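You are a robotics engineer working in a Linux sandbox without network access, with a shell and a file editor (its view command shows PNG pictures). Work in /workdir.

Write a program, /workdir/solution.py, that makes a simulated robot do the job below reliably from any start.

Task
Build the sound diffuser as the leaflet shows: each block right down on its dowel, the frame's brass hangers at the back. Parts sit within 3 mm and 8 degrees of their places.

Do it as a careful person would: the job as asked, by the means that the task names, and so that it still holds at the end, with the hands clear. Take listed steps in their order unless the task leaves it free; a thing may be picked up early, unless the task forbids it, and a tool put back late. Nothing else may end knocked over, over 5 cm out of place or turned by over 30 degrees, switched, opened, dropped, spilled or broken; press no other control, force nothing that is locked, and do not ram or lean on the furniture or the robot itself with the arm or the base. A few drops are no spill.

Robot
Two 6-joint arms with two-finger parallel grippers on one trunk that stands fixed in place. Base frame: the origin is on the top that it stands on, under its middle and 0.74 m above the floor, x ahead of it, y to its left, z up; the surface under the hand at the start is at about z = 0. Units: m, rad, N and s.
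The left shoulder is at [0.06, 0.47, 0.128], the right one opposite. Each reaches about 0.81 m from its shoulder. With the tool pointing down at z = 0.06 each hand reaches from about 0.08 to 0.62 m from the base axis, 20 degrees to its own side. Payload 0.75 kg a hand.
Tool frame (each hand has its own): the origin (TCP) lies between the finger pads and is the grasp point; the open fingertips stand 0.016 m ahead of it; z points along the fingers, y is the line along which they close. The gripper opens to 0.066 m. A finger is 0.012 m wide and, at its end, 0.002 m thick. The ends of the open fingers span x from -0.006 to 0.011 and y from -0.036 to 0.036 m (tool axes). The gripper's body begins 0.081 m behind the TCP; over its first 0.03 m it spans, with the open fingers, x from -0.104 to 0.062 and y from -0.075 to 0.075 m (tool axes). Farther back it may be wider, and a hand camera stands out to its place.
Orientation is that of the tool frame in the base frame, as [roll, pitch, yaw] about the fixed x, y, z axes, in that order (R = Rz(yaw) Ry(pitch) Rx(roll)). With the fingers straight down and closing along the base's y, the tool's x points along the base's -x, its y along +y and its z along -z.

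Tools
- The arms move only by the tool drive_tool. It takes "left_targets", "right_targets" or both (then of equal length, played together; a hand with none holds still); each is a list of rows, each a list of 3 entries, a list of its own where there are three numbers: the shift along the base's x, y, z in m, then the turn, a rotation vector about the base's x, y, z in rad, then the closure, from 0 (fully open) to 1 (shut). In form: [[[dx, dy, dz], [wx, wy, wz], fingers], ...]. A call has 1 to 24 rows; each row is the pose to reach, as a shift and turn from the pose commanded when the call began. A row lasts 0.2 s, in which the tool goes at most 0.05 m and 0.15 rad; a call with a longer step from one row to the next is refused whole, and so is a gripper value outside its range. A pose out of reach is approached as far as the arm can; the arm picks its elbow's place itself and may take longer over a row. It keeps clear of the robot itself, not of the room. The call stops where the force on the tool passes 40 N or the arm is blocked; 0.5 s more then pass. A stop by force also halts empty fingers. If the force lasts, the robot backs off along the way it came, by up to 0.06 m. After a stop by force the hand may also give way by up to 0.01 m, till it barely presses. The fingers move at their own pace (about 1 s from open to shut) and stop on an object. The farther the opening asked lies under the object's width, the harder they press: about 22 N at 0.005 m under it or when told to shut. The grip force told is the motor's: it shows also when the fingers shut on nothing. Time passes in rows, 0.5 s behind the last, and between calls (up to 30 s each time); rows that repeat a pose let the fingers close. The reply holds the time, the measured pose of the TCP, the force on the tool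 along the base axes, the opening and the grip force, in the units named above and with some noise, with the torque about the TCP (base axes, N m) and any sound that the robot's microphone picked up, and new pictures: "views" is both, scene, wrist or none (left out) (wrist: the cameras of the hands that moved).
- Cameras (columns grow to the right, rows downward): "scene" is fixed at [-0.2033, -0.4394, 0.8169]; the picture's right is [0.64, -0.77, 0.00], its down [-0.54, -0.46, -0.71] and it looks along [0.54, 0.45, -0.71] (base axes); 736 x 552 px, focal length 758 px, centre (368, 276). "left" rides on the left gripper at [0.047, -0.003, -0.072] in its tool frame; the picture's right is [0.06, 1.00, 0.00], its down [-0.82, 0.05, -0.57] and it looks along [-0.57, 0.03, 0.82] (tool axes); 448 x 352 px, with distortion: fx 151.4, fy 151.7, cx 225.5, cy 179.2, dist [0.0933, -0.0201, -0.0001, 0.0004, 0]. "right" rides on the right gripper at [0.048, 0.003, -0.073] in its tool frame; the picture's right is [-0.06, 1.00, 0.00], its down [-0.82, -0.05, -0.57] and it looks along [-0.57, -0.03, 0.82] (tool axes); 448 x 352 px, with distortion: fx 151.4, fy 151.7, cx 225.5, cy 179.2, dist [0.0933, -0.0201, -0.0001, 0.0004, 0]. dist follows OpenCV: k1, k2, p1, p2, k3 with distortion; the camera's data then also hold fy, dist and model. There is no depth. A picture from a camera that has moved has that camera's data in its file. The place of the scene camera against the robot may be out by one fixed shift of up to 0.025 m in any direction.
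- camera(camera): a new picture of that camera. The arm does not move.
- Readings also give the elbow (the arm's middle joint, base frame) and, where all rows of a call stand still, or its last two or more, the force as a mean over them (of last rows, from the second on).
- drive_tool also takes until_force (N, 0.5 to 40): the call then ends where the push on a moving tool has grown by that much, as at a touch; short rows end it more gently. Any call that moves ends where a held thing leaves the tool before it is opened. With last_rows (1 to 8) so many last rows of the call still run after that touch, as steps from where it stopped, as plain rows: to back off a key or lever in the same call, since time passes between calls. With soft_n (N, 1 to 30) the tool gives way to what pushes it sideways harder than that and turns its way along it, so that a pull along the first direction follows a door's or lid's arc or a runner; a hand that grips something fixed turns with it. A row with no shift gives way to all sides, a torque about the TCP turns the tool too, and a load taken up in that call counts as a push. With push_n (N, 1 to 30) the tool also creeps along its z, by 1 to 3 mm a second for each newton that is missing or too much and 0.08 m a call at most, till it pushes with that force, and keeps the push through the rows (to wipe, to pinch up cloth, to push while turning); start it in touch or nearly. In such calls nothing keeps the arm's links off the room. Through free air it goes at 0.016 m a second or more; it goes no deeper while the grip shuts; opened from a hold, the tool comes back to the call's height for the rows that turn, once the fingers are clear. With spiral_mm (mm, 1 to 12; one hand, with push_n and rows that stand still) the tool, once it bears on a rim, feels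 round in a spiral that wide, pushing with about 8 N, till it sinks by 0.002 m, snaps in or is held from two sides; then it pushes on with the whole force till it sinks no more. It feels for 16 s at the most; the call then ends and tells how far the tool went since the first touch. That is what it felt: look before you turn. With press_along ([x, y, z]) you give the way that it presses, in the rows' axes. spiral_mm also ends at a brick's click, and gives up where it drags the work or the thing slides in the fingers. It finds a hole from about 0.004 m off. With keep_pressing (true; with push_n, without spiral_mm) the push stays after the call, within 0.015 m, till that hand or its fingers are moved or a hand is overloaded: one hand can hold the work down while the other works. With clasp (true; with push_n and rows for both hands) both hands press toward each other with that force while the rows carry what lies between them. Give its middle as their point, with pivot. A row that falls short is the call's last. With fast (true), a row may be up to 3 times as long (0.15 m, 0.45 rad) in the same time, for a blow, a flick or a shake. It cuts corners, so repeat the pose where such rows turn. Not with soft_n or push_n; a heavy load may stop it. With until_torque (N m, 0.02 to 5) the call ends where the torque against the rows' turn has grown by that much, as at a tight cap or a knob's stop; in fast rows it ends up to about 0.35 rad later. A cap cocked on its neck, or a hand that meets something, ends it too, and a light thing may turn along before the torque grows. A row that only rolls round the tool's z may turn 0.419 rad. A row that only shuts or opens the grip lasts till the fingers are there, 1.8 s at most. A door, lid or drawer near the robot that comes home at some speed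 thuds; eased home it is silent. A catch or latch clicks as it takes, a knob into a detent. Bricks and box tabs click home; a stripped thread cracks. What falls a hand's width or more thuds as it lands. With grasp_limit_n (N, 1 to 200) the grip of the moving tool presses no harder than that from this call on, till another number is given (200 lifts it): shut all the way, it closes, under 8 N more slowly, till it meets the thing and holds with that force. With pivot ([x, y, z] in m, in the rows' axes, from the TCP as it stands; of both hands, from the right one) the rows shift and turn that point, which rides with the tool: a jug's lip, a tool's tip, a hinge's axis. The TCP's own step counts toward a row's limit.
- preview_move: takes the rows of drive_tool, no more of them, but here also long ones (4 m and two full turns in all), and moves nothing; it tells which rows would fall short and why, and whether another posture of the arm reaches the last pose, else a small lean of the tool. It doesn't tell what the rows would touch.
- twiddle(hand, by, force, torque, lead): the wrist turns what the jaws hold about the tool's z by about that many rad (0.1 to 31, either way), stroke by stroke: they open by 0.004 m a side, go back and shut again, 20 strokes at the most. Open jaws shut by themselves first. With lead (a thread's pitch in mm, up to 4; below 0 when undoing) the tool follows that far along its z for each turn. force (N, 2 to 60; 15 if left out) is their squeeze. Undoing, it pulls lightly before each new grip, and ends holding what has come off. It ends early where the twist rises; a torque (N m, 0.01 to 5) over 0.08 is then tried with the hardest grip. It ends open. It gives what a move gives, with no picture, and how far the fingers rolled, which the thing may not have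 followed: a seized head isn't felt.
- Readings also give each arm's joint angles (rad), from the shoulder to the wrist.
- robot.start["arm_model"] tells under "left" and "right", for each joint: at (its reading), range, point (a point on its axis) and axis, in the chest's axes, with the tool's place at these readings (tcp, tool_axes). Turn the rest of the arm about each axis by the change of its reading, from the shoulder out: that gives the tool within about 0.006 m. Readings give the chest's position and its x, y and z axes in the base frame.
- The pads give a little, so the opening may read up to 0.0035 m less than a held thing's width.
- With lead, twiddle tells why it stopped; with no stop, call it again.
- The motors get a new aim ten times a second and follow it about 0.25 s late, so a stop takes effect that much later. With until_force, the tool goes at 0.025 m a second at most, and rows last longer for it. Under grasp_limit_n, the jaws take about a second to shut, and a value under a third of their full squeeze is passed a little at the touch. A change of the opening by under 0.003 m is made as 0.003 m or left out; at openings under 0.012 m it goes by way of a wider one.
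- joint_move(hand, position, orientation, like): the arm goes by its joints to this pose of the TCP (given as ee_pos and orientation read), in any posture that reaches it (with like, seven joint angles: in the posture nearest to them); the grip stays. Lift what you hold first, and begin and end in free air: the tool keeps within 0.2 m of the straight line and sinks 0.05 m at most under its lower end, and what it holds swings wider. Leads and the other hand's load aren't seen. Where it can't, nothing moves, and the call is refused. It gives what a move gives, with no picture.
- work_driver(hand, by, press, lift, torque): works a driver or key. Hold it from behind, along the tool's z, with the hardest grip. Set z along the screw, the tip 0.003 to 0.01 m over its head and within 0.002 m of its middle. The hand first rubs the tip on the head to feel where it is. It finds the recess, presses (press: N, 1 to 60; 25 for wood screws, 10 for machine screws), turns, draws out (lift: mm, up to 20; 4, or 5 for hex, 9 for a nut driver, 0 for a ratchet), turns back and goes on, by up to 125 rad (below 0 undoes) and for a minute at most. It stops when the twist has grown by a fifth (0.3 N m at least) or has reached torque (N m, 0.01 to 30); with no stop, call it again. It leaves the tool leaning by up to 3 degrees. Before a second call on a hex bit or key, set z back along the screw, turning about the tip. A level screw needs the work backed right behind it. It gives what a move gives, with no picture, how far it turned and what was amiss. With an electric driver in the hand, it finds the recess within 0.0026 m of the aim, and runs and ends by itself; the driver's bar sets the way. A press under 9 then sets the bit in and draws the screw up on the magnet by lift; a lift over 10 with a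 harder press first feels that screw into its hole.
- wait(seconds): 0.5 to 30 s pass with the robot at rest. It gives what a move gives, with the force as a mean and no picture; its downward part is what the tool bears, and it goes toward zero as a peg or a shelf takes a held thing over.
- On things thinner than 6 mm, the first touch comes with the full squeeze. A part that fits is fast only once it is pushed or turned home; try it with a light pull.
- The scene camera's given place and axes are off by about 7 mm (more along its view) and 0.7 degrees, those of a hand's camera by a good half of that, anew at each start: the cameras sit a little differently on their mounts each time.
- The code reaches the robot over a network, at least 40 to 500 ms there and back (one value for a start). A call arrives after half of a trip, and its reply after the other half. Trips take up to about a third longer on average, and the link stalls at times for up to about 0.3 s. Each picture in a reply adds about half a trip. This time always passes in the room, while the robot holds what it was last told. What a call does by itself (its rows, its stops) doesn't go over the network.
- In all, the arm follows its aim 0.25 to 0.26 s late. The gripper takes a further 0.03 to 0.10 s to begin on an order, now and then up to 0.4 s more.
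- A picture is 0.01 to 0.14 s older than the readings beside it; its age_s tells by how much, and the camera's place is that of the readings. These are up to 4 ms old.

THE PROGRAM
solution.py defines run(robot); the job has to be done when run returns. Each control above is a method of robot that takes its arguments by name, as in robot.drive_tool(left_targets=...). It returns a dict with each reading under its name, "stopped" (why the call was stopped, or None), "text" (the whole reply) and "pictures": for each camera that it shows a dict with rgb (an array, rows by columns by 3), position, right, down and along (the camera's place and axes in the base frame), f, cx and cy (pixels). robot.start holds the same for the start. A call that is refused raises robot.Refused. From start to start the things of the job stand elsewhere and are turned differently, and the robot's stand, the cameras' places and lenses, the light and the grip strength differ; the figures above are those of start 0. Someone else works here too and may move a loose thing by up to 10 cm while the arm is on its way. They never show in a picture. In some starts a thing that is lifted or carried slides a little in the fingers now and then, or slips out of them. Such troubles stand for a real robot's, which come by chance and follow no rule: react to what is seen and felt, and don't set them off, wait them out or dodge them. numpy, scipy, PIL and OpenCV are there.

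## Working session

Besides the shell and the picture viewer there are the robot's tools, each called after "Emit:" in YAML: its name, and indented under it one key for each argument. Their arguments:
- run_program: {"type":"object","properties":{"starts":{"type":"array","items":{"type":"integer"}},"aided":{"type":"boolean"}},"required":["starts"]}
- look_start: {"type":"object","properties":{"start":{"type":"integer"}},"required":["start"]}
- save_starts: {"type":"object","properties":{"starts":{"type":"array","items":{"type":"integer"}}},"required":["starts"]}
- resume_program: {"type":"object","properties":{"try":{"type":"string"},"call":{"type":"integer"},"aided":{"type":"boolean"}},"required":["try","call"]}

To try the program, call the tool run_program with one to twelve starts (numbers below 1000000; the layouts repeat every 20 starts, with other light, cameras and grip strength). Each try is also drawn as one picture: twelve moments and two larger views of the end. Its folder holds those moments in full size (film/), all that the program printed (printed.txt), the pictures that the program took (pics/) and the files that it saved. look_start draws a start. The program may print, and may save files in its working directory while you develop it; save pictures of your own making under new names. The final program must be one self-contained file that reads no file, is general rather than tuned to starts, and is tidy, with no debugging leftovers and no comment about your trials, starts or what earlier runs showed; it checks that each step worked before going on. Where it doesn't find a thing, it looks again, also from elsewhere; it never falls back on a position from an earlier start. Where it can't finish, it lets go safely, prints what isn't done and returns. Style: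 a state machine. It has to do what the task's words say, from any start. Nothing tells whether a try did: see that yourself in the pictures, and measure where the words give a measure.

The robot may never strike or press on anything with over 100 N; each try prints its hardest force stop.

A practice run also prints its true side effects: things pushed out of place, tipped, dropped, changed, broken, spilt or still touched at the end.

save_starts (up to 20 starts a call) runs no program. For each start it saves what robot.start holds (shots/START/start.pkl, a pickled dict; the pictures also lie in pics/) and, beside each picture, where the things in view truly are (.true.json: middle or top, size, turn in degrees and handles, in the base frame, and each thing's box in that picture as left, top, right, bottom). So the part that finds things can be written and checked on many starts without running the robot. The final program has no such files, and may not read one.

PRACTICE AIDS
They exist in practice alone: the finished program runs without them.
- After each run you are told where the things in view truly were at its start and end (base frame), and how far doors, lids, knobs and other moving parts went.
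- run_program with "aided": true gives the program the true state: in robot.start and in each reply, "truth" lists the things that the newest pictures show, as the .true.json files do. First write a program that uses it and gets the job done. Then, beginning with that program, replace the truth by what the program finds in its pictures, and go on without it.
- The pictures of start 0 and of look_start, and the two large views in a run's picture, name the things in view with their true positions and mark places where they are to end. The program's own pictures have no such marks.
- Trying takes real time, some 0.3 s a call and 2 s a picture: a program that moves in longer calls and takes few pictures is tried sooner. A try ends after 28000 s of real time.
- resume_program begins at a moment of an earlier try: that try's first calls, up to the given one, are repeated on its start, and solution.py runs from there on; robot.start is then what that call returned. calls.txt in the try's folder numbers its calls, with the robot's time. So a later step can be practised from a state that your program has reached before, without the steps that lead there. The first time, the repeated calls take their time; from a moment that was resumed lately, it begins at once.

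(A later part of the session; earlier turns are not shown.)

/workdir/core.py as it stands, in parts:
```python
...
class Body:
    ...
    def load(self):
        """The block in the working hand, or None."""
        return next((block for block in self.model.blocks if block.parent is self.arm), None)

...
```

```bash
cd /workdir && cat src/30_arm.py src/70_body.py
```

```text
# ---------------------------------------------------------------- the arms

JOINTS = [0, 1, 3, 4, 5, 6]     # of the seven readings, those that move
# What is expected of the numbers behind the joints' trailing (see Arm.trailing), and their standard deviations.
TRAIL = np.r_[np.zeros(6), (2.3, 2.5, 4.5, 2.2, 2.8, 2.2), (23, 5), (48, 10, 50, 30), (0, 0, -5, 0, 0, 0)] * 1e-3
TRAIL_DOUBT = np.r_[np.full(6, 6), (1, 2, 2, 1, 1, 1), (8, 8), (20, 30, 25, 35), (3, 3, 4, 10, 10, 10)] * 1e-3
SCATTER = spread(0.0006, 0.002)     # how far from its command the tool happens to land
IDLE = np.array([0.0007, 0.001, 0.001, 0.0012, 0.001, 0.0025])  # smaller turns of a joint are left out
DOWN = np.diag([-1.0, 1.0, -1.0])
WRIST = 0.2                     # from the wrist to the TCP
FOLDED, REACH = 0.175, 0.594    # from the shoulder to the wrist: the least, and short of a straight elbow


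def pointing(yaw, lean):
    """The tool pointing down, but leaning so that its camera goes down and outwards."""
    return turn(UP * yaw) @ turn((0, -lean, 0)) @ DOWN


def wrist_of(tool):
    return tool[:3, 3] - WRIST * tool[:3, 2]


class Arm:
    """One arm: its chain, its readings, and what the filter has learnt of their errors."""
    parent = None

    def __init__(self, name, start):
        self.name = name
        model, chest = start["arm_model"][name], np.array(start["chest position"])
        self.zero = np.array(model["at"])[JOINTS]
        self.limits = np.array(model["range"])[JOINTS] + (0.1, -0.1)
        self.limits[3], self.limits[4, 0] = (-2.5, 2.5), 0.14       # the wrist must not flip over
        self.dead_ends = []             # places of the wrist at which the arm has got no further
        self.points = np.array(model["point"])[JOINTS] + chest
        self.axes = unit(np.array(model["axis"])[JOINTS])
        self.home = pose(Rotation.from_matrix(np.array(model["tool_axes"]).T).as_matrix(), model["tcp"] + chest)
        self.shoulder = self.points[1]
        self.side = np.sign(self.shoulder[1])
        self.bound = abs(self.shoulder[1]) + 0.06       # how far out to its side the elbow may go
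        self.errors = np.zeros(9)       # six offsets of the joints, and the sag of three under their load
        self.slack = np.zeros(6)        # what these leave unexplained near the present pose
        self.mount = None               # the camera in tool axes
        self.table = None               # the table's colour to this camera
        self.slots = None
        self.registered = False         # whether its camera has seen the frame
        self.joints = self.zero
        self.opening = FULL_OPENING
        self.force = np.zeros(3)
        self.pose = np.eye(4)
        self.read(start)
        self.command = self.chain(self.joints)[0]       # the pose that the robot was last told
        if length(gap(pose(DOWN), self.command)[3:]) < 0.08:
            self.command[:3, :3] = DOWN
        self.closure = 0.0
        self.trail, self.trail_covariance = TRAIL, np.diag(TRAIL_DOUBT ** 2)
        self.heading = np.zeros(6)      # the way that each joint went last; 0 if it was left idle
        self.way = None                 # the postures at which the last move began and was to end

    def chain(self, joints):
        """The tool's pose as the joints' readings give it, and how it changes with each joint."""
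        link, axes, points = np.eye(4), [], []
        for axis, point, angle in zip(self.axes, self.points, joints - self.zero):
            axes.append(link[:3, :3] @ axis)
            points.append(carry(link, point))
            rotation = turn(axis * angle)
            link = link @ pose(rotation, point - rotation @ point)
        tool = link @ self.home
        return tool, np.r_[np.cross(axes, tool[:3, 3] - points).T, np.transpose(axes)]

    def loads(self, joints):
        """Maps the errors to the joints: each has an offset, and three sag with their lever."""
        levers = self.chain(joints)[1][2]
        return np.c_[np.eye(6), np.diag(levers)[:, [1, 2, 4]]]

    def true_chain(self, joints):
        """The tool's true pose at these readings, and how it changes with each joint."""
        tool, jacobian = self.chain(joints + self.loads(joints) @ self.errors)
        return nudged(tool, self.slack), jacobian

    def solve(self, goal, joints, chain):
        """The joints near the given ones at which a chain puts the tool at the goal, or None."""
        for _ in range(25):
            tool, jacobian = chain(joints)
            step = gap(goal, tool)
            if abs(step).max() < 2e-6:
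                return joints
            change = np.linalg.solve(jacobian.T @ jacobian + 1e-6 * np.eye(6), jacobian.T @ step)
            joints = joints + change * min(1, 0.5 / abs(change).max())
        return None

    def stretch(self, goal):
        """How far the wrist is from the shoulder with the tool at the goal."""
        return length(wrist_of(goal) - self.shoulder)

    def elbow_out(self, joints):
        """How far out to the arm's side its elbow is."""
        rotation = turn(self.axes[0] * (joints - self.zero)[0]) @ turn(self.axes[1] * (joints - self.zero)[1])
        return (self.shoulder + rotation @ (self.points[2] - self.shoulder))[1] * self.side

    def posture(self, goal, joints=None):
        """The readings at which the tool truly is at the goal, elbow up, or None if it can't get there."""
        if self.stretch(goal) > REACH:
            return None
        bound = self.bound if joints is None else max(self.bound, self.elbow_out(joints))
        if joints is None:
            bearings = [np.arctan2(*(wrist_of(tool) - self.shoulder)[1::-1]) for tool in (self.home, goal)]
            swing = bearings[1] - bearings[0]
            roll = yaw_of(goal @ pose(self.home[:3, :3].T)) - swing
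            joints = np.array([self.zero[0] + swing * np.sign(self.axes[0, 2]), 0.2, 1.4, 0.0, 1.5,
                               wrapped(self.zero[5] + roll * np.sign(self.axes[5, 2]))]).clip(*self.limits.T)
        low, high = np.minimum(self.limits[:, 0], joints), np.maximum(self.limits[:, 1], joints)
        joints = self.solve(goal, joints, self.true_chain)
        if joints is None or (joints < low).any() or (joints > high).any():
            return None
        return joints if self.elbow_out(joints) <= bound else None

    def line(self, goal, joints):
        """The postures on a straight way from the given one to the goal, or None."""
        start, path = self.true_chain(joints)[0], [joints]
        step = gap(goal, start)
        count = int(length(step[:3]) / 0.015 + length(step[3:]) / 0.2) + 1
        for share in np.arange(1, count + 1) / count:
            path.append(self.posture(nudged(start, step * share), path[-1]))
            if path[-1] is None:
                return None

    def cramped(self, path, margin):
        """Whether a path of postures is missing, or comes within a margin of where the wrist would flip over."""
        return path is None or min(self.limits[3, 1] - abs(path[:, 3]).max(),
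                                   path[:, 4].min() - self.limits[4, 0]) < margin

    def mark_dead_end(self):
        self.dead_ends.append(wrist_of(self.pose))

    def shuns(self, *tools):
        """Whether one of these poses is near a dead end."""
        return any(length(wrist_of(tool) - place) < 0.045 for tool in tools for place in self.dead_ends)

    def traces(self, goals):
        """Whether the tool can go straight from each of the goals to the next."""
        path = [self.posture(goals[0])]
        for goal in goals[1:]:
            path = None if path is None or path[-1] is None else self.line(goal, path[-1])
        return path is not None

    def trailing(self, joints, heading):
        """Maps the trail's numbers to how far each joint stays behind its command: a fixed part, friction,
        more friction and sag with the joint's lever, and an offset of the commanded pose as a whole."""
        tool, jacobian = self.chain(joints)
        levers, offset = np.diag(jacobian[2]), np.linalg.pinv(jacobian, 1e-3)
        return np.c_[np.eye(6), np.diag(heading), (abs(levers) * heading)[:, 1:3], levers[:, 1:5],
                     offset[:, :3], offset[:, 3:] @ tool[:3, :3]]

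    def command_for(self, joints, heading=np.zeros(6)):
        """The command that takes the arm to a posture; with no heading it holds it there without a push."""
        return self.chain(joints + self.trailing(joints, heading) @ self.trail)[0]

    def commands(self, path, speed):
        """The poses to command row by row along a path of postures. The arm starts and ends gently, and
        each joint is led by as much as it trails."""
        tools = [self.chain(joints)[0] for joints in path]
        times = np.r_[0, np.cumsum([apart(a, b, 0.3) for a, b in pairs(tools)])] / speed
        count = int(times[-1] + min(2.0, np.sqrt(3 * times[-1]))) + 1
        paces = np.minimum(np.minimum(np.arange(count), np.arange(count)[::-1]) + 1, 3)
        before, poses, idle = path[0], [], np.ptp(path, axis=0) < IDLE
        path, self.heading = np.where(idle, path[0], path), np.zeros(6)
        for time in np.cumsum(paces) / paces.sum() * times[-1]:
            joints = np.array([np.interp(time, times, column) for column in path.T])
            moved = abs(joints - before) > 4e-4
            self.heading = np.where(moved, np.sign(joints - before), self.heading)
            before = np.where(moved, joints, before)
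            poses.append(self.command_for(joints, self.heading))
        return poses

    def doubt_command(self):
        """Allows for the robot's commanded pose having come apart from the one kept here."""
        self.trail_covariance[-6:, -6:] += np.diag(spread(0.008, 0.02) ** 2)

    def halted(self):
        """Takes in that the robot has given up its command and holds the arm where it is."""
        self.command = self.command_for(self.joints)
        self.doubt_command()

    def miss(self):
        """How far from its aim the last move has ended."""
        return apart(self.chain(self.way[1])[0], self.chain(self.joints)[0], WRIST)

    def learn_trail(self):
        """Learns how the joints trail from where the last move has ended. It must have ended freely."""
        start, goal = self.way
        way, moved = length(goal - start), self.heading != 0
        if self.miss() > 0.008:
            self.doubt_command()
        self.trail_covariance[:6, :6] += np.eye(6) * min(0.002, 0.002 * way) ** 2
        landing = np.linalg.pinv(self.chain(goal)[1], 1e-3) * SCATTER
        noise = (landing @ landing.T + np.eye(6) * min(0.003, 0.001 + 0.004 * way) ** 2)[np.ix_(moved, moved)]
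        rows = self.trailing(goal, self.heading)[moved]
        gain = self.trail_covariance @ rows.T @ np.linalg.inv(rows @ self.trail_covariance @ rows.T + noise)
        self.trail = self.trail + gain @ np.clip((goal - self.joints)[moved], -0.08, 0.08)
        self.trail_covariance -= gain @ rows @ self.trail_covariance

    def read(self, reply):
        told = pose(Rotation.from_euler("xyz", reply[self.name + "_orientation"]).as_matrix(),
                    reply[self.name + "_ee_pos"])
        coarse = np.array(reply[self.name + "_joint angles"])[JOINTS]
        tool, jacobian = self.chain(coarse)
        weights = 1 / spread(1e-4, 6e-4)
        self.joints = coarse + np.linalg.lstsq(np.r_[jacobian * weights[:, None], np.eye(6) / 1e-3],
                                               np.r_[gap(told, tool) * weights, np.zeros(6)], rcond=None)[0]
        self.opening = reply[self.name + "_opening"]
        self.force = np.array(reply[self.name + "_contact_force"])
        if self.mount is None:
            data = reply["pictures"][self.name]
            axes = Rotation.from_matrix(np.array([data["right"], data["down"], data["along"]]).T).as_matrix()
            self.mount = inverse(told) @ pose(axes, data["position"])
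        self.refresh()

    def refresh(self):
        self.pose = self.true_chain(self.joints)[0]

    @property
    def camera(self):
        return self.pose @ self.mount


# ---------------------------------------------------------------- driving

class Setback(Exception):
    """A step did not work out."""


class Body:
    """The robot as the job uses it. One arm works at a time; it moves by true poses and keeps the model up to date."""

    def __init__(self, robot):
        self.robot = robot
        self.arms = [Arm(name, robot.start) for name in ("left", "right")]
        self.model = Model(self.arms)
        self.ground = Ground()
        self.picture = None
        self.stopped = None

    @property
    def load(self):
        """The block in the working hand, or None."""
        return next((block for block in self.model.blocks if block.parent is self.arm), None)

    def nearest_arms(self, thing):
        return sorted(self.arms, key=lambda arm: length(arm.shoulder - thing.place))

    def take_in(self, reply):
        arm = self.arm
        self.model.read(reply)
        self.stopped = reply.get("stopped")
        if "out of reach" in reply.get("text", ""):
            self.stopped = "out of reach"
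            arm.mark_dead_end()
        data = reply.get("pictures", {}).get(arm.name)
        if data:
            first = arm.table is None
            if first:
                arm.table = table_colour(data["rgb"])
            self.picture = Picture(data, arm.table)
            if first:
                earlier = Picture(self.robot.start["pictures"][arm.name], arm.table)
                find_fingers(self.model, arm, [self.picture, earlier])
            self.model.aim(arm, self.picture)

    def send(self, commands, look=False):
        """Drives through commanded poses. Gives whether it got to their end without a stop."""
        arm = self.arm
        rows = [arm.command]
        for command in commands:
            step = gap(command, rows[-1])
            parts = int(max(length(step[:3]) / 0.048, length(step[3:]) / 0.145)) + 1
            rows += [nudged(rows[-1], step * (k + 1) / parts) for k in range(parts)]
        for first in range(1, len(rows), 24):
            steps = [gap(row, arm.command) for row in rows[first:first + 24]]
            targets = [[step[:3].tolist(), step[3:].tolist(), arm.closure] for step in steps]
            views = {"views": "wrist"} if look and first + 24 >= len(rows) else {}
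            self.take_in(self.robot.drive_tool(**{arm.name + "_targets": targets}, **views))
            arm.command = nudged(arm.command, steps[-1])
            if self.stopped:
                for each in self.arms:
                    each.halted()
                return False
        return True

    def follow(self, paths, speed=0.04, look=False, free=True):
        """Drives along paths of postures. A free move is one that should touch nothing."""
        arm = self.arm
        arm.way = arm.joints, paths[-1][-1] if paths else arm.joints
        commands = [command for path in paths for command in arm.commands(path, speed)] or [arm.command]
        if not self.send(commands + commands[-1:], look):
            raise Setback("the %s arm was stopped: %s" % (arm.name, self.stopped))
        if self.load and abs(arm.opening - 2 * HALF) > 0.008:
            raise Setback("the block has left the fingers")
        if free and paths:
            arm.learn_trail()
            if arm.miss() > 0.03:
                raise Setback("the %s arm has not arrived" % arm.name)

    def move(self, goal, speed=0.03, **options):
        """Moves the tool straight to the goal."""
        path = self.arm.line(goal, self.arm.joints)
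        if path is None:
            raise Setback("the %s arm does not reach that far" % self.arm.name)
        self.follow([path], speed, **options)

    def travel(self, goal, look=False):
        """Moves the tool to the goal over all obstacles."""
        arm, block = self.arm, self.load
        points = hand_points(max(arm.opening, FULL_OPENING * (1 - arm.closure)))
        if block:
            points = np.vstack([points, block_points(block, block.local)])
        paths = Room(self.model).route(arm, goal, points)
        if paths is None:
            raise Setback("the %s arm finds no way" % arm.name)
        self.follow(paths, look=look)

    def set_opening(self, opening):
        self.arm.closure = 1 - opening / FULL_OPENING
        self.send([self.arm.command_for(self.arm.joints)] * 2)

    def lower_to_touch(self, depth):
        """Lowers the tool by that much at most, till it meets something."""
        arm = self.arm
        rows = [[[0.0, 0.0, -way], [0.0, 0.0, 0.0], arm.closure] for way in np.linspace(0, depth, 13)[1:].tolist()]
        self.take_in(self.robot.drive_tool(**{arm.name + "_targets": rows}, until_force=8))
        arm.halted()

    def park(self, arm):
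        """Takes an arm out of the other one's way, unless it is there."""
        self.arm = arm
        if arm.pose[1, 3] * arm.side < 0.36 or arm.pose[2, 3] < 0.18:
            self.travel(pose(pointing(0, 0), (0.27, 0.42 * arm.side, 0.25)))

    def use(self, arm):
        self.park(self.arms[arm is self.arms[0]])
        self.arm = arm

    def keep_over_table(self):
        """Keeps the working arm from going out past the end of the table, where a wall may be."""
        arm = self.arm
        end = max(self.ground.extent(arm.side), arm.bound + 0.08)
        arm.bound = end - 0.08
        self.model.fixtures.append(Fixture(upright(0.2, (end + 0.04) * arm.side, 0, 0), box(0.5, 0.05, 0, 0.6)))

    def free_at(self, goal, room):
        """Whether the open hand can be at a pose with reach and room to spare."""
        if self.arm.stretch(goal) > REACH - 0.012 or room.clearance(hand_points(FULL_OPENING), [goal]) < 0.018:
            return False
        return self.arm.posture(goal) is not None and not self.arm.shuns(goal)

    def view(self, x, y, z, yaw=0.0, lean=0.0):
        """A pose above the table, or the nearest one at which the hand is free."""
        room, shifts = Room(self.model), lattice((-0.21, 0.21, 29), (-0.21, 0.21, 29), (0, 0.09, 4))
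        for shift in shifts[length(shifts).argsort()]:
            goal = pose(pointing(yaw, lean), shift + (x, y, z))
            if self.free_at(goal, room):
                return goal
        raise Setback("the %s arm gets no view of a place" % self.arm.name)

    def lookout(self, *where):
        """Takes in a picture from above the table."""
        self.travel(self.view(*where), look=True)
        self.watch()
        self.ground.watch(self.picture)

    def gaze(self, target, normal, distances, leans=(0, 20, 35)):
        """Takes in a picture of a point from as nearly along a normal as may be. Gives whether it could."""
        arm, room, views = self.arm, Room(self.model), []
        for yaw, lean, way in itertools.product(np.arange(-6, 6) * 30 * DEG, leans, distances):
            axes = pointing(yaw, lean * DEG)
            goal = pose(axes, target - axes @ (arm.mount[:3, 3] + UP * way))
            eye = target - axes[:, 2] * way
            hidden = cast(self.model.things, eye, target + lattice(*[(-0.012, 0.012, 2)] * 3))[0] < 1 - 0.03 / way
            views.append((axes[:, 2] @ normal + 3 * way + 0.05 * abs(yaw) + hidden.mean(), goal))
        for _, goal in sorted(views, key=lambda view: view[0])[:60]:
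            if self.free_at(goal, room):
                self.travel(goal, look=True)
                self.watch()
                return True
        return False

    def watch(self):
        return self.model.watch(self.arm, self.picture)

    def match(self, thing, *leeways, enough=SURE):
        """The share of a thing's edges that the last picture shows. While that is not enough, the thing is
        looked for within one leeway after another."""
        for leeway in leeways:
            if (thing.match or 0) < enough and find_near(self.model, self.arm, self.picture, thing, leeway):
                self.watch()
        return thing.match or 0

    def sees(self, thing, *leeways, enough=SURE):
        """Takes in the last picture. Gives whether it shows a thing within the leeways of where it should be."""
        self.watch()
        return self.match(thing, *leeways, enough=enough) >= SURE
```

```bash
cd /workdir && cat src/80_job.py
```

```text
# ---------------------------------------------------------------- the job

SLID = spread((0.001, 0.0003, 0.001), (0.3 * DEG, 1.2 * DEG, 0.5 * DEG))    # how a block may shift in the fingers
PUSHED = spread((0.001, 0.001, 0), (0, 0, 0.4 * DEG))                       # and the frame when it is touched
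ASTRAY = spread((0.004, 0.004, 0), (0, 0, 4 * DEG)), spread(0.003, 6 * DEG)  # and a loose block: flat, or tipped
FEELERS = np.array([(0, 0), (0, 0), (1, 0), (-1, 0), (0, 1), (0, -1)]) * 0.001
BLOCKED = 5.5                   # the push in N at which a block stands on something
FIRM = 20.0                     # and that at which it is pushed no harder
PATIENCE = 20                   # setbacks and detours with no block seated, after which the job is given up
DOWEL_SPAN = PITCH + 2 * DOWEL_RADIUS


class Job(Body):
    """The state machine. Each state is a method that gives the next one."""

    def __init__(self, robot):
        super().__init__(robot)
        self.frame = self.model.frame
        self.block = self.held = None   # the block to be taken, with its planned pose in tool axes,
        self.cell = self.spot = None    # and where that goes: to a cell, or else to a pose on the table
        self.quarter = 0                # the quarter turn in which the block is taken or put
        self.last_seen = np.array([0.3, 0.0, 0.0])
        self.fruitless = 0              # setbacks and detours since a block was last seated
        self.fumbles = 0                # setbacks with the block that is in the hand
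        self.inspected = False

    def run(self):
        state = self.survey
        while state and self.fruitless < PATIENCE + 6:
            try:
                state = state()
            except (Setback, self.robot.Refused, ValueError) as trouble:
                print("Setback:", trouble)
                self.fruitless += 1
                self.fumbles += 1
                if state in (self.grasp, self.shove) and self.block in self.model.loose:
                    self.arm.mark_dead_end()
                state = self.recover
        self.report()

    # ---- looking round

    def survey(self):
        """Finds the frame with each arm's camera, and with it the arm's errors; then the leaflet and the blocks."""
        for arm in self.arms:
            self.use(arm)
            self.locate_frame()
            x, y = self.frame.place[:2]
            if arm is self.arms[0]:
                self.read_hangers()
                self.lookout(x - 0.02, y + 0.02, 0.2, 0, 25 * DEG)
                find_leaflet(self.model, self.picture)
            self.lookout(x, y + 0.05 * arm.side, 0.2, -arm.side * 70 * DEG, 15 * DEG)
            for ahead, aside in ((-0.03, 0.27), (0.03, 0.23), (0.07, 0.31)):
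                self.scan(x + ahead, y + aside * arm.side)
            self.keep_over_table()
        self.ground.stands = [block.place for block in self.model.loose]
        return self.search

    def locate_frame(self):
        """Looks for the frame from one place after another, at last in every direction."""
        known = self.frame.local is not None
        x, y = self.frame.place[:2] if known else (0.28, 0.07)
        yaw = yaw_of(self.frame.pose) if known else -np.pi / 2
        for widest in (24, 88):
            for ahead, aside in ((0.01, 0.02), (-0.06, 0), (0.07, 0), (0, 0.08), (0, -0.08), (-0.11, 0.03)):
                self.travel(self.view(x + ahead, y + aside * self.arm.side, 0.25), look=True)
                if find_frame(self.model, self.arm, self.picture, yaw + np.arange(-widest, widest + 1, 4) * DEG):
                    self.watch()
                    return
        raise Setback("the frame is not to be seen")

    def read_hangers(self):
        """Looks on which side the bare frame's hangers are."""
        x, y = self.frame.place[:2]
        votes = np.zeros(2)
        for ahead in (0.03, -0.03, 0.09):
            self.lookout(x + ahead, y, 0.22)
            votes += hanger_votes(self.frame, self.picture)
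            if abs(votes[1] - votes[0]) > 0.05:
                break
        if votes[1] > votes[0]:
            self.frame.local = self.frame.local @ upright(0, 0, 0, np.pi)

    def forget_missing(self):
        """Forgets the loose blocks near the hand that the last picture should show and doesn't. Gives them."""
        missing = [block for block in self.model.loose if block.match is not None and block.match < 0.42
                   and length((block.place - self.arm.camera[:3, 3])[:2]) < 0.2]
        for block in missing:
            self.model.lose(block)
        return missing

    def scan(self, x, y):
        """Looks down near a place. Forgets the loose blocks that are gone, and finds those that stand there.
        Doubtful ones get a second look, and so do those of bare wood: a patch of the table may pass for one."""
        self.lookout(x, y, 0.24)
        self.forget_missing()
        picture = self.picture
        found = find_standing(self.model, self.arm, picture, picture.camera[:3, 3] + (0.05, 0, 0), 0.17)
        if found:
            self.watch()
        for block in [block for block in found if block.colour == WOOD or (block.match or 0) < 0.85]:
            self.lookout(*block.place[:2], 0.18)
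            if (block.match or 0) < SURE:
                self.model.lose(block)
        return picture

    def search(self):
        """Looks for lost blocks, first where the last one was seen and then all over the table."""
        border = self.frame.place[1] - 0.06
        places = sorted(itertools.product((0.14, 0.28, 0.4), np.arange(-0.37, 0.5, 0.14)), key=lambda place: (
            length(place - self.last_seen[:2]) + 0.15 * ((place[1] < border) != (self.last_seen[1] < border))))
        first = self.last_seen[:2] - sunflower(self.fruitless)[:2] * 0.02
        for x, y in [first] + places:
            if not self.model.lost:
                break
            self.use(self.arms[int(y < border)])
            lost, picture = self.model.lost, self.scan(x, y)
            for block in [block for block in lost if block not in self.model.lost]:
                self.examine(block, block.middle)
            for kind in {block.kind for block in self.model.lost}:
                for place in suspects(self.model, picture, kind):
                    for block in [block for block in self.model.lost if block.kind == kind][:1]:
                        self.examine(block, place)
        return self.choose

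    def examine(self, block, place):
        """Looks closely how a block lies at a place. Then checks it from the side, and finds the end with the hole."""
        if not self.gaze(place, UP, (0.17, 0.21, 0.25)):
            return
        if (block.match or 0) < SURE:
            self.model.lose(block)
        if not find_fallen(self.model, self.arm, self.picture, block, place):
            return
        for end in sorted((block.pose, block.flipped(block.pose)), key=lambda end: end[2, 2]):
            if end[2, 2] < 0.3 and self.gaze(end[:3, 3], -end[:3, 2], (0.13, 0.16, 0.2), (20, 35, 50)):
                if (block.match or 0) < 0.72:
                    self.model.lose(block)
                    return
                if self.read_hole(block) is not None:
                    return

    def read_hole(self, block):
        """Swaps a block's ends if the last picture shows that its hole is in the other one. Gives whether it
        had to, or None if the picture shows neither end."""
        for is_top, end in enumerate((block.pose, block.flipped(block.pose))):
            hole = shows_hole(self.model, self.picture, end)
            if hole is not None:
                swap = hole == is_top
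                if swap:
                    self.model.put(block, None, block.flipped(block.pose), spread(0.001, 1 * DEG))
                return swap
        return None

    # ---- turning the frame

    def turn_frame(self):
        """Lifts the bare frame by its two middle dowels and turns it till the hangers are at the back."""
        frame, model = self.frame, self.model
        self.use(self.nearest_arms(frame)[0])
        arm, room = self.arm, Room(model, frame)
        outline = np.vstack([rectangle(FRAME_OUTER, z, 0.01)[0] for z in (0, RIM_Z)])
        for way in frame_ways(frame):
            held = inverse(way[0]) @ frame.pose
            if arm.traces(way) and room.clearance(np.vstack([carry(held, outline), PALM]), way[1:]) > 0.006:
                break
        else:
            raise Setback("the frame has no room to turn")
        arm.closure = 0.0
        for height in (0.06, 0.02):
            self.travel(raised(frame.pose @ inverse(held), height), look=True)
            if not self.sees(frame, 4 * PUSHED):
                raise Setback("the frame is not where it was")
        self.move(frame.pose @ inverse(held), speed=0.01)
        self.set_opening(0.0)
        if abs(arm.opening - DOWEL_SPAN) > 0.005:
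            raise Setback("the fingers have missed the dowels")
        model.put(frame, arm, held, np.zeros(6))
        for tool in way[1:]:
            self.move(tool, free=False)
        return self.lower_frame

    def lower_frame(self):
        """Puts the frame down where it hangs, and looks how it lies."""
        arm, frame = self.arm, self.frame
        held, flat = frame.local, upright(*frame.place[:2], 0, yaw_of(frame.pose))
        self.model.put(frame, None, flat, spread((0.01, 0.01, 2e-4), (1e-4, 1e-4, 0.05)))
        if abs(arm.opening - DOWEL_SPAN) < 0.005:
            self.move(flat @ inverse(held), speed=0.006, free=False)
        self.set_opening(FULL_OPENING)
        self.move(raised(arm.pose, 0.06), free=False)
        self.locate_frame()
        self.read_hangers()
        self.fruitless += 1
        return self.choose

    # ---- choosing the next move

    def cell_pose(self, cell):
        return self.frame.pose @ pose(None, cell_place(cell))

    def open_cells(self, kind):
        return [cell for cell in CELLS if cell not in self.frame.seated and LEAFLET[cell[0]][cell[1]] == kind]

    def hangers_at_back(self):
        return abs(wrapped(yaw_of(self.frame.pose) + np.pi / 2)) < 25 * DEG

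    def in_frame(self, block):
        """Whether a part of a loose block lies over the inside of the frame."""
        points = block_points(block, inverse(self.frame.pose) @ block.pose)
        return (abs(points[:, :2]) < FRAME_INNER).all(1).any()

    def choose(self):
        """Picks the next move: a block of the leaflet's present step to a cell, or else a detour."""
        kinds = [kind for kind in range(4) if self.open_cells(kind)]
        if self.fruitless >= PATIENCE:
            return self.finish
        if not kinds:
            return self.inspect
        if not self.frame.seated and not self.hangers_at_back():
            return self.turn_frame
        due = [block for block in self.model.loose if block.kind == kinds[0]]
        strays = [block for block in self.model.loose if self.in_frame(block)]
        blocks = strays or due
        if not blocks:
            raise Setback("no %s block is to be seen" % NAMES[kinds[0]])
        if len(strays) < 2 and self.plan_seating([block for block in blocks if block in due]):
            return self.approach
        self.fruitless += 1
        if (any(self.plan_detour(block, fitting_grips(block)) for block in blocks)
                or any(self.plan_clearing(block) for block in blocks)
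                or any(self.plan_detour(block, edge_grips(block)) for block in blocks)):
            return self.approach
        if any(self.plan_shove(block, self.helpful_slides(block)) for block in blocks):
            return self.shove
        self.forget_dead_ends()
        nudges = [sunflower(self.fruitless + count) * 0.02 for count in range(8)]
        if any(self.plan_shove(block, nudges) for block in blocks):
            return self.shove
        for block in blocks:
            self.last_seen = block.place
            self.model.lose(block)
        raise Setback("no arm gets at the %s block" % NAMES[blocks[0].kind])

    def forget_dead_ends(self):
        """Lets the arms try everything again."""
        for arm in self.arms:
            arm.dead_ends.clear()

    def adopt(self, arm, block, grips, cell, spot):
        """Takes up a plan with the first of the grips, if there is any."""
        if grips:
            self.use(arm)
            self.block, self.held, self.cell, self.spot = block, grips[0][1], cell, spot
        return bool(grips)

    def plan_seating(self, blocks):
        """Plans to take one of the blocks straight to a cell. Each arm begins on its own side."""
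        def rank(option):
            arm, block, cell = option
            return ((block.place[1] - self.frame.place[1]) * arm.side < 0, arm is not self.arm,
                    -self.cell_pose(cell)[1, 3] * arm.side, block.place[0])

        options = [(arm, block, cell) for arm in self.arms for block in blocks for cell in self.open_cells(block.kind)]
        return any(self.adopt(arm, block, transfers(arm, Room(self.model, block), block, block.pose,
                                                    self.cell_pose(cell), top_grips(block)), cell, None)
                   for arm, block, cell in sorted(options, key=rank))

    def plan_detour(self, block, grips, hindered=None):
        """Plans to put a block where an arm can take it a stage further: from its head to its side, from there
        to its foot, and from there to a cell. A block that hinders another only has to get away from that."""
        room = Room(self.model, block)
        spots = [spot for arms in (self.arms, self.arms[:1], self.arms[1:]) for spot in self.ground.spots(room, arms)
                 if not hindered or length(spot[:3, 3] - hindered.middle) > 0.14]
        taking = [(arm, usable(arm, room, block, block.pose, grips, WIDE)) for arm in self.nearest_arms(block)]
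        if not any(grips for _, grips in taking):
            return False
        goals = [self.cell_pose(cell) for cell in self.open_cells(block.kind)]
        for places, next_grips in zip(resting_places(block, spots), (top_grips, turning_grips, turning_grips)):
            onward = [(arm, delivering(arm, room, block, goals, next_grips(block))) for arm in self.arms]
            goals = []
            for spot in places:
                if hindered or any(usable(arm, room, block, spot, grips, WIDE) for arm, grips in onward):
                    goals.append(spot)
                    if any(self.adopt(arm, block, usable(arm, room, block, spot, grips, LOOSE), None, spot)
                           for arm, grips in taking):
                        return True
        return False

    def plan_clearing(self, block):
        """Plans to take away a neighbour that keeps the hands from a block."""
        others = sorted(self.model.loose, key=lambda other: length(other.middle - block.middle))[1:5]
        grips, tried = fitting_grips(block), []
        for gone in itertools.chain(*(itertools.combinations(others, count) for count in range(5))):
            room = Room(self.model, block, *gone)
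            if any(usable(arm, room, block, block.pose, grips, WIDE) for arm in self.arms):
                fresh = [other for other in gone if other not in tried]
                if not gone or any(self.plan_detour(other, fitting_grips(other), block) for other in fresh):
                    return bool(gone)
                tried += gone
        return False

    def helpful_slides(self, block):
        """The shifts that a block is free to make. Those after which the hands have ample room come first."""
        room, grips = Room(self.model, block), turning_grips(block)[::5]
        shifts = slides(room, self.ground, block)
        for shift in shifts:
            if any(usable(arm, room, block, shifted(block.pose, shift), grips, FULL_OPENING) for arm in self.arms):
                yield shift
        yield from shifts

    def plan_shove(self, block, shifts):
        """Plans to push a block that the hands can't take, by the first of the shifts that they can give it."""
        room = Room(self.model, block)
        for shift in shifts:
            for arm in self.nearest_arms(block):
                tool = pushing_pose(arm, room, block, shift)
                if tool is not None:
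                    return self.adopt(arm, block, [(0, inverse(tool) @ block.pose)], None, shifted(block.pose, shift))
        return False

    def shove(self):
        """Pushes the block with the shut fingers. Where it has got to is then found out afresh."""
        block, shift = self.block, self.spot[:3, 3] - self.block.place
        self.set_opening(0.0)
        for stage in range(3):
            way = push_way(block.pose @ inverse(self.held), shift)
            (self.move if stage else self.travel)(way[stage], look=True)
            self.watch()
        self.last_seen = block.middle + shift
        self.model.lose(block)
        self.move(way[-2], speed=0.008, free=False)
        self.move(way[-3], speed=0.01, free=False)
        return self.recover

    # ---- taking a block

    def grip_pose(self, height=0.0):
        return backed(quarter_turns(self.block.pose)[self.quarter] @ inverse(self.held), height)

    def approach(self):
        """Goes above the block and checks that it and its neighbours are still there."""
        arm, block, room = self.arm, self.block, Room(self.model, self.block)
        self.last_seen = block.place
        self.quarter = access(arm, room, block, block.pose, self.held, WIDE)[0]
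        if self.quarter is None:
            raise Setback("the hand has no room at the block")
        spare = room.clearance(hand_points(WIDE), [self.grip_pose()]) - (WIDE / 2 - HALF)
        arm.closure = 1 - (WIDE + np.clip(spare, 0, 0.012)) / FULL_OPENING
        self.travel(self.grip_pose(0.055), look=True)
        self.check_target(0.008)
        if self.read_hole(block):
            raise Setback("the block is the wrong way round")
        if self.forget_missing():
            raise Setback("another block is not where it was")
        return self.grasp

    def check_target(self, tolerance):
        """Makes sure that the last picture shows the block to be taken about where it seemed to be. After many
        setbacks a poorer likeness has to do."""
        block, before = self.block, self.block.pose
        self.watch()
        share = self.match(block, *ASTRAY, enough=0.74)
        if share < SURE - 0.006 * self.fruitless or apart(block.pose, before, 0.06) > tolerance:
            self.model.lose(block)
            raise Setback("the block is not where it seemed to be")

    def grasp(self):
        """Goes down by sight, shuts the fingers and lifts the block."""
        arm, block, model = self.arm, self.block, self.model
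        for height in (0.032, 0.0):
            self.move(self.grip_pose(height), look=True)
            self.check_target(0.005)
        if apart(self.grip_pose(), arm.pose, 0.06) > 0.002:
            self.move(self.grip_pose())
        if apart(self.grip_pose(), arm.pose, 0.06) > 0.005:
            raise Setback("the fingers do not get to the block")
        self.set_opening(0.0)
        if abs(arm.opening - 2 * HALF) > 0.004:
            raise Setback("the fingers have missed the block")
        held = inverse(arm.pose) @ quarter_turns(block.pose)[self.quarter]
        held[1, 3] = 0
        model.put(block, arm, held, spread(0.002, 2 * DEG))
        self.fumbles = 0
        rise = Room(model).headroom(block_points(block, held), arm.pose, HOVER)
        self.move(raised(arm.pose, max(rise, 0.03)), look=True)
        self.check_block()
        return self.bring

    # ---- putting it down

    def goal(self):
        return quarter_turns(self.spot if self.cell is None else self.cell_pose(self.cell))[self.quarter]

    def put_pose(self, height, offset=(0, 0)):
        return shifted(self.goal(), self.frame.pose[:3, :2] @ offset + UP * height) @ inverse(self.block.local)

    def misfit(self, offset=(0, 0)):
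        """How the held block lies against its goal."""
        return gap(self.block.pose, shifted(self.goal(), self.frame.pose[:3, :2] @ offset))

    def check_block(self):
        """Takes in the last picture, and makes sure of how the block sits in the fingers."""
        self.model.loosen(self.block, SLID)
        self.watch()
        if self.match(self.block, 4 * SLID, 10 * SLID, enough=0.88) < FAIR:
            raise Setback("the block is not in the fingers as it was")

    def check_both(self):
        """Likewise, and makes sure of the frame if the block is on its way into it."""
        self.model.loosen(self.frame, PUSHED)
        self.check_block()
        if self.cell and self.match(self.frame, 4 * PUSHED) < FAIR:
            raise Setback("the frame is not where it was")

    def bring(self):
        """Carries the block till it hovers over its goal."""
        arm, block, room = self.arm, self.block, Room(self.model)
        self.quarter = 0
        self.quarter = access(arm, room, block, self.goal(), block.local, LOOSE)[0]
        if self.quarter is None:
            return self.stow
        rise = room.headroom(block_points(block, block.local), self.put_pose(0), HOVER)
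        self.travel(self.put_pose(max(rise, HOVER)), look=True)
        self.check_both()
        return self.insert if self.cell else self.set_down

    def line_up(self, height, offset):
        """Brings the block's foot to a height, and by sight to an offset from the dowel."""
        for attempt in range(6):
            self.move(self.put_pose(height, offset), speed=0.01, look=attempt == 0)
            if attempt == 0:
                self.check_both()
            misfit = self.misfit(offset)
            if length(misfit[:2]) < 0.0012 + 0.0003 * attempt and length(misfit[3:]) < (1 + 0.3 * attempt) * DEG:
                return
        raise Setback("the block does not come into line")

    def push_past(self, height, offset):
        """Lowers the block gently. Gives whether its foot gets under the height."""
        for beyond in (0.003, 0.006, 0.009):
            self.move(self.put_pose(height - beyond, offset), speed=0.005, free=False)
            if self.misfit()[2] < height:
                return True
            if self.arm.force[2] > BLOCKED:
                break
        self.move(raised(self.arm.pose, 0.007), speed=0.005, free=False)
        return False

    def insert(self):
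        """Takes the block down past its neighbours' tops and onto the dowel, a short push at a time."""
        for height, offset in passes(self.frame, self.cell):
            for feeler in FEELERS:
                self.line_up(height + 0.005, offset + feeler)
                if self.push_past(height - 0.0035, offset + feeler):
                    break
            else:
                raise Setback("the block does not go down")
        return self.press

    def press(self):
        """Pushes the block down to the frame's floor. If that fails once more, a finger may be holding it up,
        so it is left to slide down by itself."""
        for depth in (0.004, 0.007, 0.01):
            self.move(self.put_pose(-depth), speed=0.006, free=False, look=True)
            self.check_both()
            if self.misfit()[2] < 0.0016:
                return self.release
            if self.arm.force[2] > FIRM:
                break
        if self.fumbles:
            return self.release
        raise Setback("the block sticks on its dowel")

    def set_down(self):
        self.line_up(0.008, np.zeros(2))
        self.move(self.put_pose(-0.003), speed=0.005, free=False)
        return self.release

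    def release(self):
        """Lets go, withdraws and checks how the block stands."""
        arm, block, model, goal = self.arm, self.block, self.model, self.goal()
        self.last_seen = goal[:3, 3]
        self.set_opening(LOOSE)
        if self.cell:
            model.seat(block, self.cell, goal)
            model.loosen(self.frame, PUSHED)
        else:
            model.put(block, None, goal, spread(0.001, 1 * DEG))
        self.move(raised(arm.pose, 0.045), look=True)
        seen, misfit = self.sees(block, spread(0.002, 3 * DEG)), self.misfit()
        home = length(misfit[:3]) < 0.003 and misfit[2] < 0.002 and length(misfit[3:]) < 5 * DEG
        if not seen or self.cell and not home:
            model.lose(block)
            raise Setback("the block is not where it was put")
        if self.cell:
            self.fruitless = 0
            self.forget_dead_ends()
        return self.choose

    # ---- trouble, and the end

    def recover(self):
        """Gets the hand clear and finds out how things stand."""
        arm, model = self.arm, self.model
        if self.frame.parent is arm:
            return self.lower_frame
        if self.load and abs(arm.opening - 2 * HALF) > 0.008:
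            self.last_seen = self.load.middle
            model.lose(self.load)
        if self.load and self.fumbles > 4:
            return self.let_go
        if not self.load and arm.opening > 0.004:
            self.set_opening(np.clip(arm.opening + 0.004, LOOSE, FULL_OPENING))
        for rise in np.arange(0.17 - arm.pose[2, 3], 0.005, -0.02):
            if arm.line(raised(arm.pose, rise), arm.joints) is not None:
                self.move(raised(arm.pose, rise), free=False)
                break
        if not self.load:
            arm.closure = min(arm.closure, 1 - LOOSE / FULL_OPENING)
        if self.load and (self.fumbles > 2 or self.fruitless >= PATIENCE):
            return self.stow
        if self.fruitless >= PATIENCE:
            return self.finish
        if not all(each.registered for each in self.arms):
            return self.survey
        self.locate_frame()
        return self.bring if self.load else self.search

    def stow(self):
        """Finds a place on the table for a held block that doesn't get to its goal."""
        block, room = self.block, Room(self.model)
        self.cell = None
        self.fruitless += 1
        for self.spot in itertools.chain(*resting_places(block, self.ground.spots(room, [self.arm]))):
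            if usable(self.arm, room, block, self.spot, [(0, block.local)], LOOSE):
                return self.bring
        return self.let_go

    def let_go(self):
        """The last resort with a held block: lowers it over a free spot till it touches, and opens the fingers."""
        arm, block = self.arm, self.block
        for spot in self.ground.spots(Room(self.model), [arm]):
            with contextlib.suppress(Setback):
                self.travel(shifted(arm.pose, (spot[:3, 3] - block.middle) * (1, 1, 0)))
                break
        self.last_seen = block.middle
        self.lower_to_touch(block_points(block, block.pose)[:, 2].min() + 0.005)
        self.model.lose(block)
        self.set_opening(LOOSE)
        return self.recover

    def inspect(self):
        """Looks at the whole diffuser from above."""
        self.lookout(*self.frame.place[:2], 0.24)
        if self.match(self.frame, 4 * PUSHED) < SURE:
            raise Setback("the diffuser does not look as it should")
        self.inspected = True
        return self.finish

    def finish(self):
        for arm in self.arms:
            self.park(arm)

    def report(self):
        """Prints what is not done."""
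        if self.frame.local is None or not self.hangers_at_back():
            print("Not done: the frame does not lie with its hangers at the back.")
        for kind, name in enumerate(NAMES):
            if self.open_cells(kind):
                print("Not done: %d of the %s blocks." % (len(self.open_cells(kind)), name))
        print("The diffuser is built." if self.inspected else "The diffuser has not passed the last look.")


def run(robot):
    Job(robot).run()
```

View /workdir/runs/045_start82106/film.png

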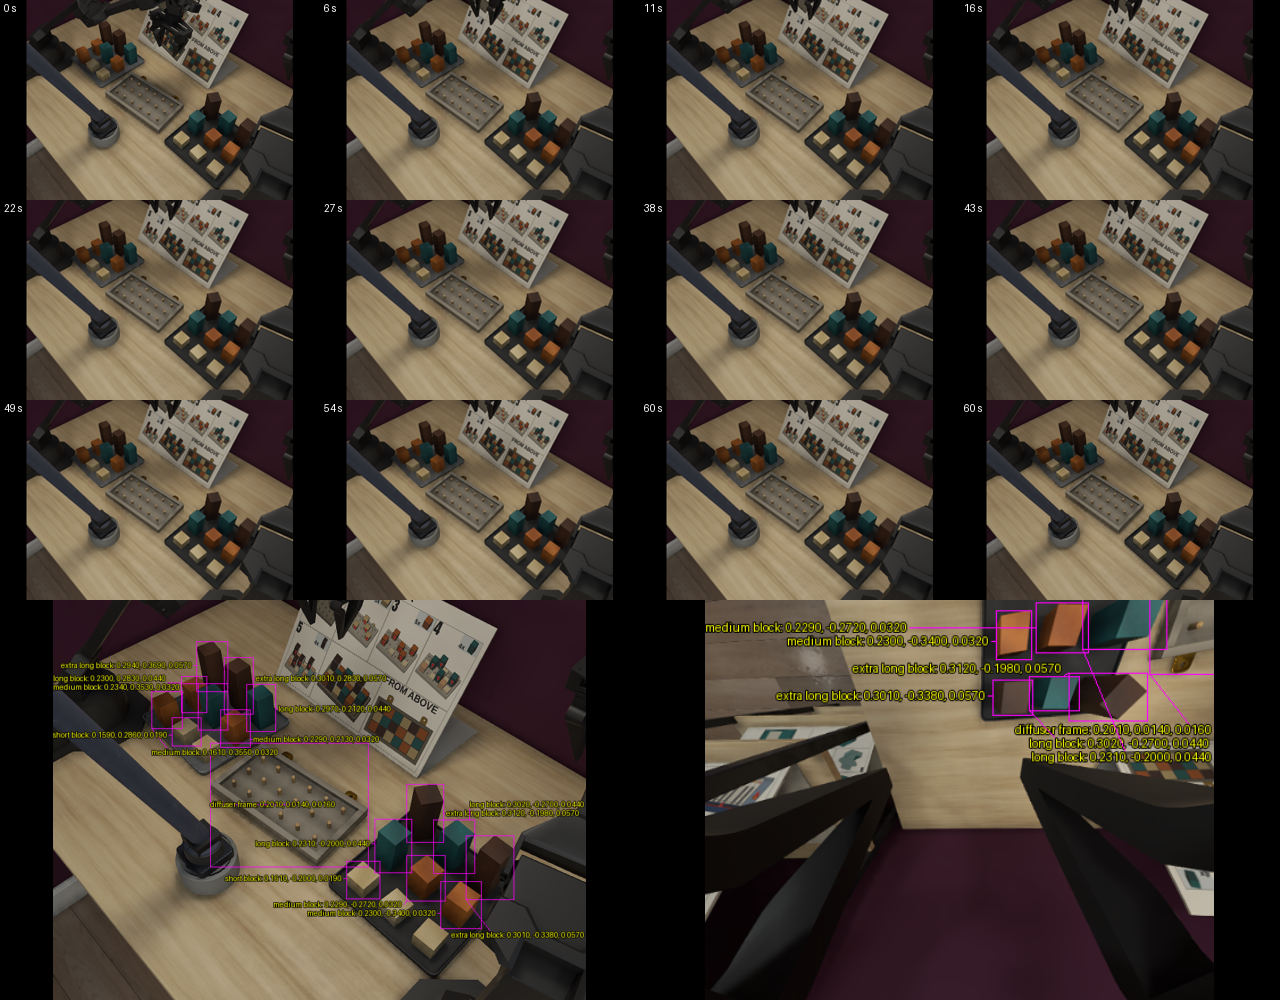

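```bash
cd /workdir && cat > t_82106.py <<'EOF'
import pickle, numpy as np
c=pickle.load(open('runs/045_start82106/calls.pkl','rb'))
print(type(c), len(c))
for x in c[:9]:
    if isinstance(x,(tuple,list)):
        print([type(y) for y in x])
EOF
python3 t_82106.py; cat dev.py | head -80
```

```text
<class 'list'> 52
[<class 'str'>, <class 'dict'>, <class 'dict'>]
[<class 'str'>, <class 'dict'>, <class 'dict'>]
[<class 'str'>, <class 'dict'>, <class 'dict'>]
[<class 'str'>, <class 'dict'>, <class 'dict'>]
[<class 'str'>, <class 'dict'>, <class 'dict'>]
[<class 'str'>, <class 'dict'>, <class 'dict'>]
[<class 'str'>, <class 'dict'>, <class 'dict'>]
[<class 'str'>, <class 'dict'>, <class 'dict'>]


# ================================================================ development only
import pickle, time, os, sys, traceback, copy
np.set_printoptions(suppress=True, linewidth=200, precision=2)
LOGF = open('log.txt', 'w')
def note(*a): print(*a, file=LOGF, flush=True)
def mm(g): return '[%s|%s]' % (' '.join('%.1f' % x for x in g[:3] * 1e3), ' '.join('%.1f' % x for x in g[3:] / DEG))
def draw(pic, found, sc=2, text=''):
    im = cv2.resize(np.clip(255 * (pic.rgb[:, :, ::-1] / 255) ** .75, 0, 255).astype(np.uint8), None, fx=sc, fy=sc, interpolation=cv2.INTER_CUBIC)
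    for e in found:
        ok = (e.strengths * (abs(e.offsets) < 1)).max(1) > .25
        for u, o in zip(e.pixels, ok): cv2.circle(im, tuple(int(round((a + .5) * sc - .5)) for a in u), 1, (0, 255, 0) if o else (0, 0, 255), -1)
        u = e.pixels.mean(0) * sc; cv2.putText(im, '%d' % (100 * e.match()), (int(u[0]) - 10, int(u[1])), 0, .45, (255, 255, 255), 1)
    cv2.putText(im, text, (im.shape[1] - 60, im.shape[0] - 8), 0, .6, (0, 255, 255), 1)
    return im
def dump_state(job):
    import io
    def enc(o, memo):
        if isinstance(o, (Thing, Arm, Model, Ground)):
            if id(o) in memo: return memo[id(o)]
            r = memo[id(o)] = {'__cls__': type(o).__name__}
            r.update({k: enc(v, memo) for k, v in vars(o).items() if k not in ('edges', 'dowel')}); return r
        if isinstance(o, list): return [enc(x, memo) for x in o]
        if isinstance(o, dict): return {k: enc(v, memo) for k, v in o.items()}
        return o
    return enc({k: v for k, v in vars(job).items() if k not in ('robot', 'picture', 'limit')}, {})
def load_state(job, data):
    def dec(o, memo):
        if isinstance(o, dict) and '__cls__' in o:
            if id(o) in memo: return memo[id(o)]
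            c = globals()[o['__cls__']]
            r = memo[id(o)] = Block(o['kind']) if c is Block else c() if c in (Frame, Ground) else c.__new__(c)
            vars(r).update({k: dec(v, memo) for k, v in o.items() if k != '__cls__' and (k != 'boxes' or c is Fixture)}); return r
        if isinstance(o, list): return [dec(x, memo) for x in o]
        if isinstance(o, dict): return {k: dec(v, memo) for k, v in o.items()}
        return o
    vars(job).update(dec(data, {}))
class Tap:
    def __init__(s, robot, replay=(), base=0):
        s.robot, s.calls, s.replay, s.base = robot, [], list(replay), base
        s.start = s.replay.pop(0) if s.replay else robot.start
        s.last = s.start; s.Refused = getattr(robot, 'Refused', KeyError)
    def __getattr__(s, name):
        def call(**k):
            r = s.replay.pop(0)[2] if s.replay else getattr(s.robot, name)(**k)
            s.calls.append((name, k, r)); s.last = r
            return r
        return call
class Dev(Job):
    limit = 99
    save = True
    def n(s): return len(s.robot.calls) + s.robot.base
    def take_in(s, reply):
        super().take_in(reply)
        if s.stopped: note('   STOPPED', s.n(), s.stopped)
        t = reply.get('text', '')
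        if 'sound' in t or 'heard' in t: note('   SOUND', s.n(), [l for l in t.split('\n') if 'sound' in l or 'heard' in l])
    def follow(s, paths, *a, **k):
        try: super().follow(paths, *a, **k)
        finally:
            if paths:
                arm, end = s.arm, paths[-1][-1]
                note('   %d t%.0f %s at %s err %s F %s op %.1f%s' % (s.n(), s.robot.last['time_s'], arm.name[0], (arm.pose[:3, 3] * 1e3).round().astype(int), mm(gap(arm.pose, arm.true_chain(end)[0])), arm.force, arm.opening * 1e3, '' if k.get('free', True) else ' C'))
    def watch(s):
        arm = s.arm; cam = arm.camera; b = s.load; before = b.local if b else None; fr = s.frame.pose
        f = super().watch()
        g = gap(arm.camera, cam)
        lab = lambda t: 'g' if t is arm else 'F' if t is s.frame else ('*' if t is s.block else '') + ('SMLX' if t.parent is s.frame else 'smlx')[t.kind]
        note('   %d WATCH cam %s fr %s %s %s' % (s.n(), mm(g), (gap(s.frame.pose, fr)[:2] * 1e3).round(1), '%.0f' % (100 * (s.frame.match or 0)), ' '.join('%s%d' % (lab(e.thing), 100 * e.match()) for e in f)), 'held ' + mm(gap(b.local, before)) if b else '')
        s.sample(f)
        if s.save: cv2.imwrite('o_%03d.jpg' % s.n(), draw(s.picture, f, 2, str(s.n())), [1, 80])
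        return f
    def examine(s, block, place):
        note('   EXAMINE', NAMES[block.kind], (place * 1e3).round()); super().examine(block, place)
        if block.local is not None:
            b, s.block = s.block, block; note('   FOUND', (block.middle * 1e3).round(), 'axis', block.pose[:3, 2]); s.truth(); s.block = b
    def read_hole(s, block):
        r = super().read_hole(block); note('      hole', NAMES[block.kind], [shows_hole(s.model, s.picture, e) for e in (block.pose, block.flipped(block.pose))], r); return r
    def sample(s, found):
```

```bash
cd /workdir && cat > t_82106.py <<'EOF'
import pickle, numpy as np
np.set_printoptions(suppress=True, linewidth=200, precision=3)
c=pickle.load(open('runs/045_start82106/calls.pkl','rb'))
for i,(n,k,r) in enumerate(c[:9]):
    print('----',i,n)
    for key,v in k.items():
        if key.endswith('targets'):
            print(key,len(v)); 
            for row in v: print('    ',np.array(row[0]),np.array(row[1]),row[2])
    for key in ('left_ee_pos','left_orientation','left_joint angles','left_elbow','left_contact_force','right_ee_pos','right_joint angles','stopped'):
        print(key,r.get(key))
    print(r.get('text','')[:600] if i else '')
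print(c[0][2]['arm_model']['left'])
EOF
python3 t_82106.py
```

```text
Traceback (most recent call last):
  File "/workdir/t_82106.py", line 4, in <module>
    for i,(n,k,r) in enumerate(c[:9]):
          ^^^^^^^
ValueError: too many values to unpack (expected 3)
```

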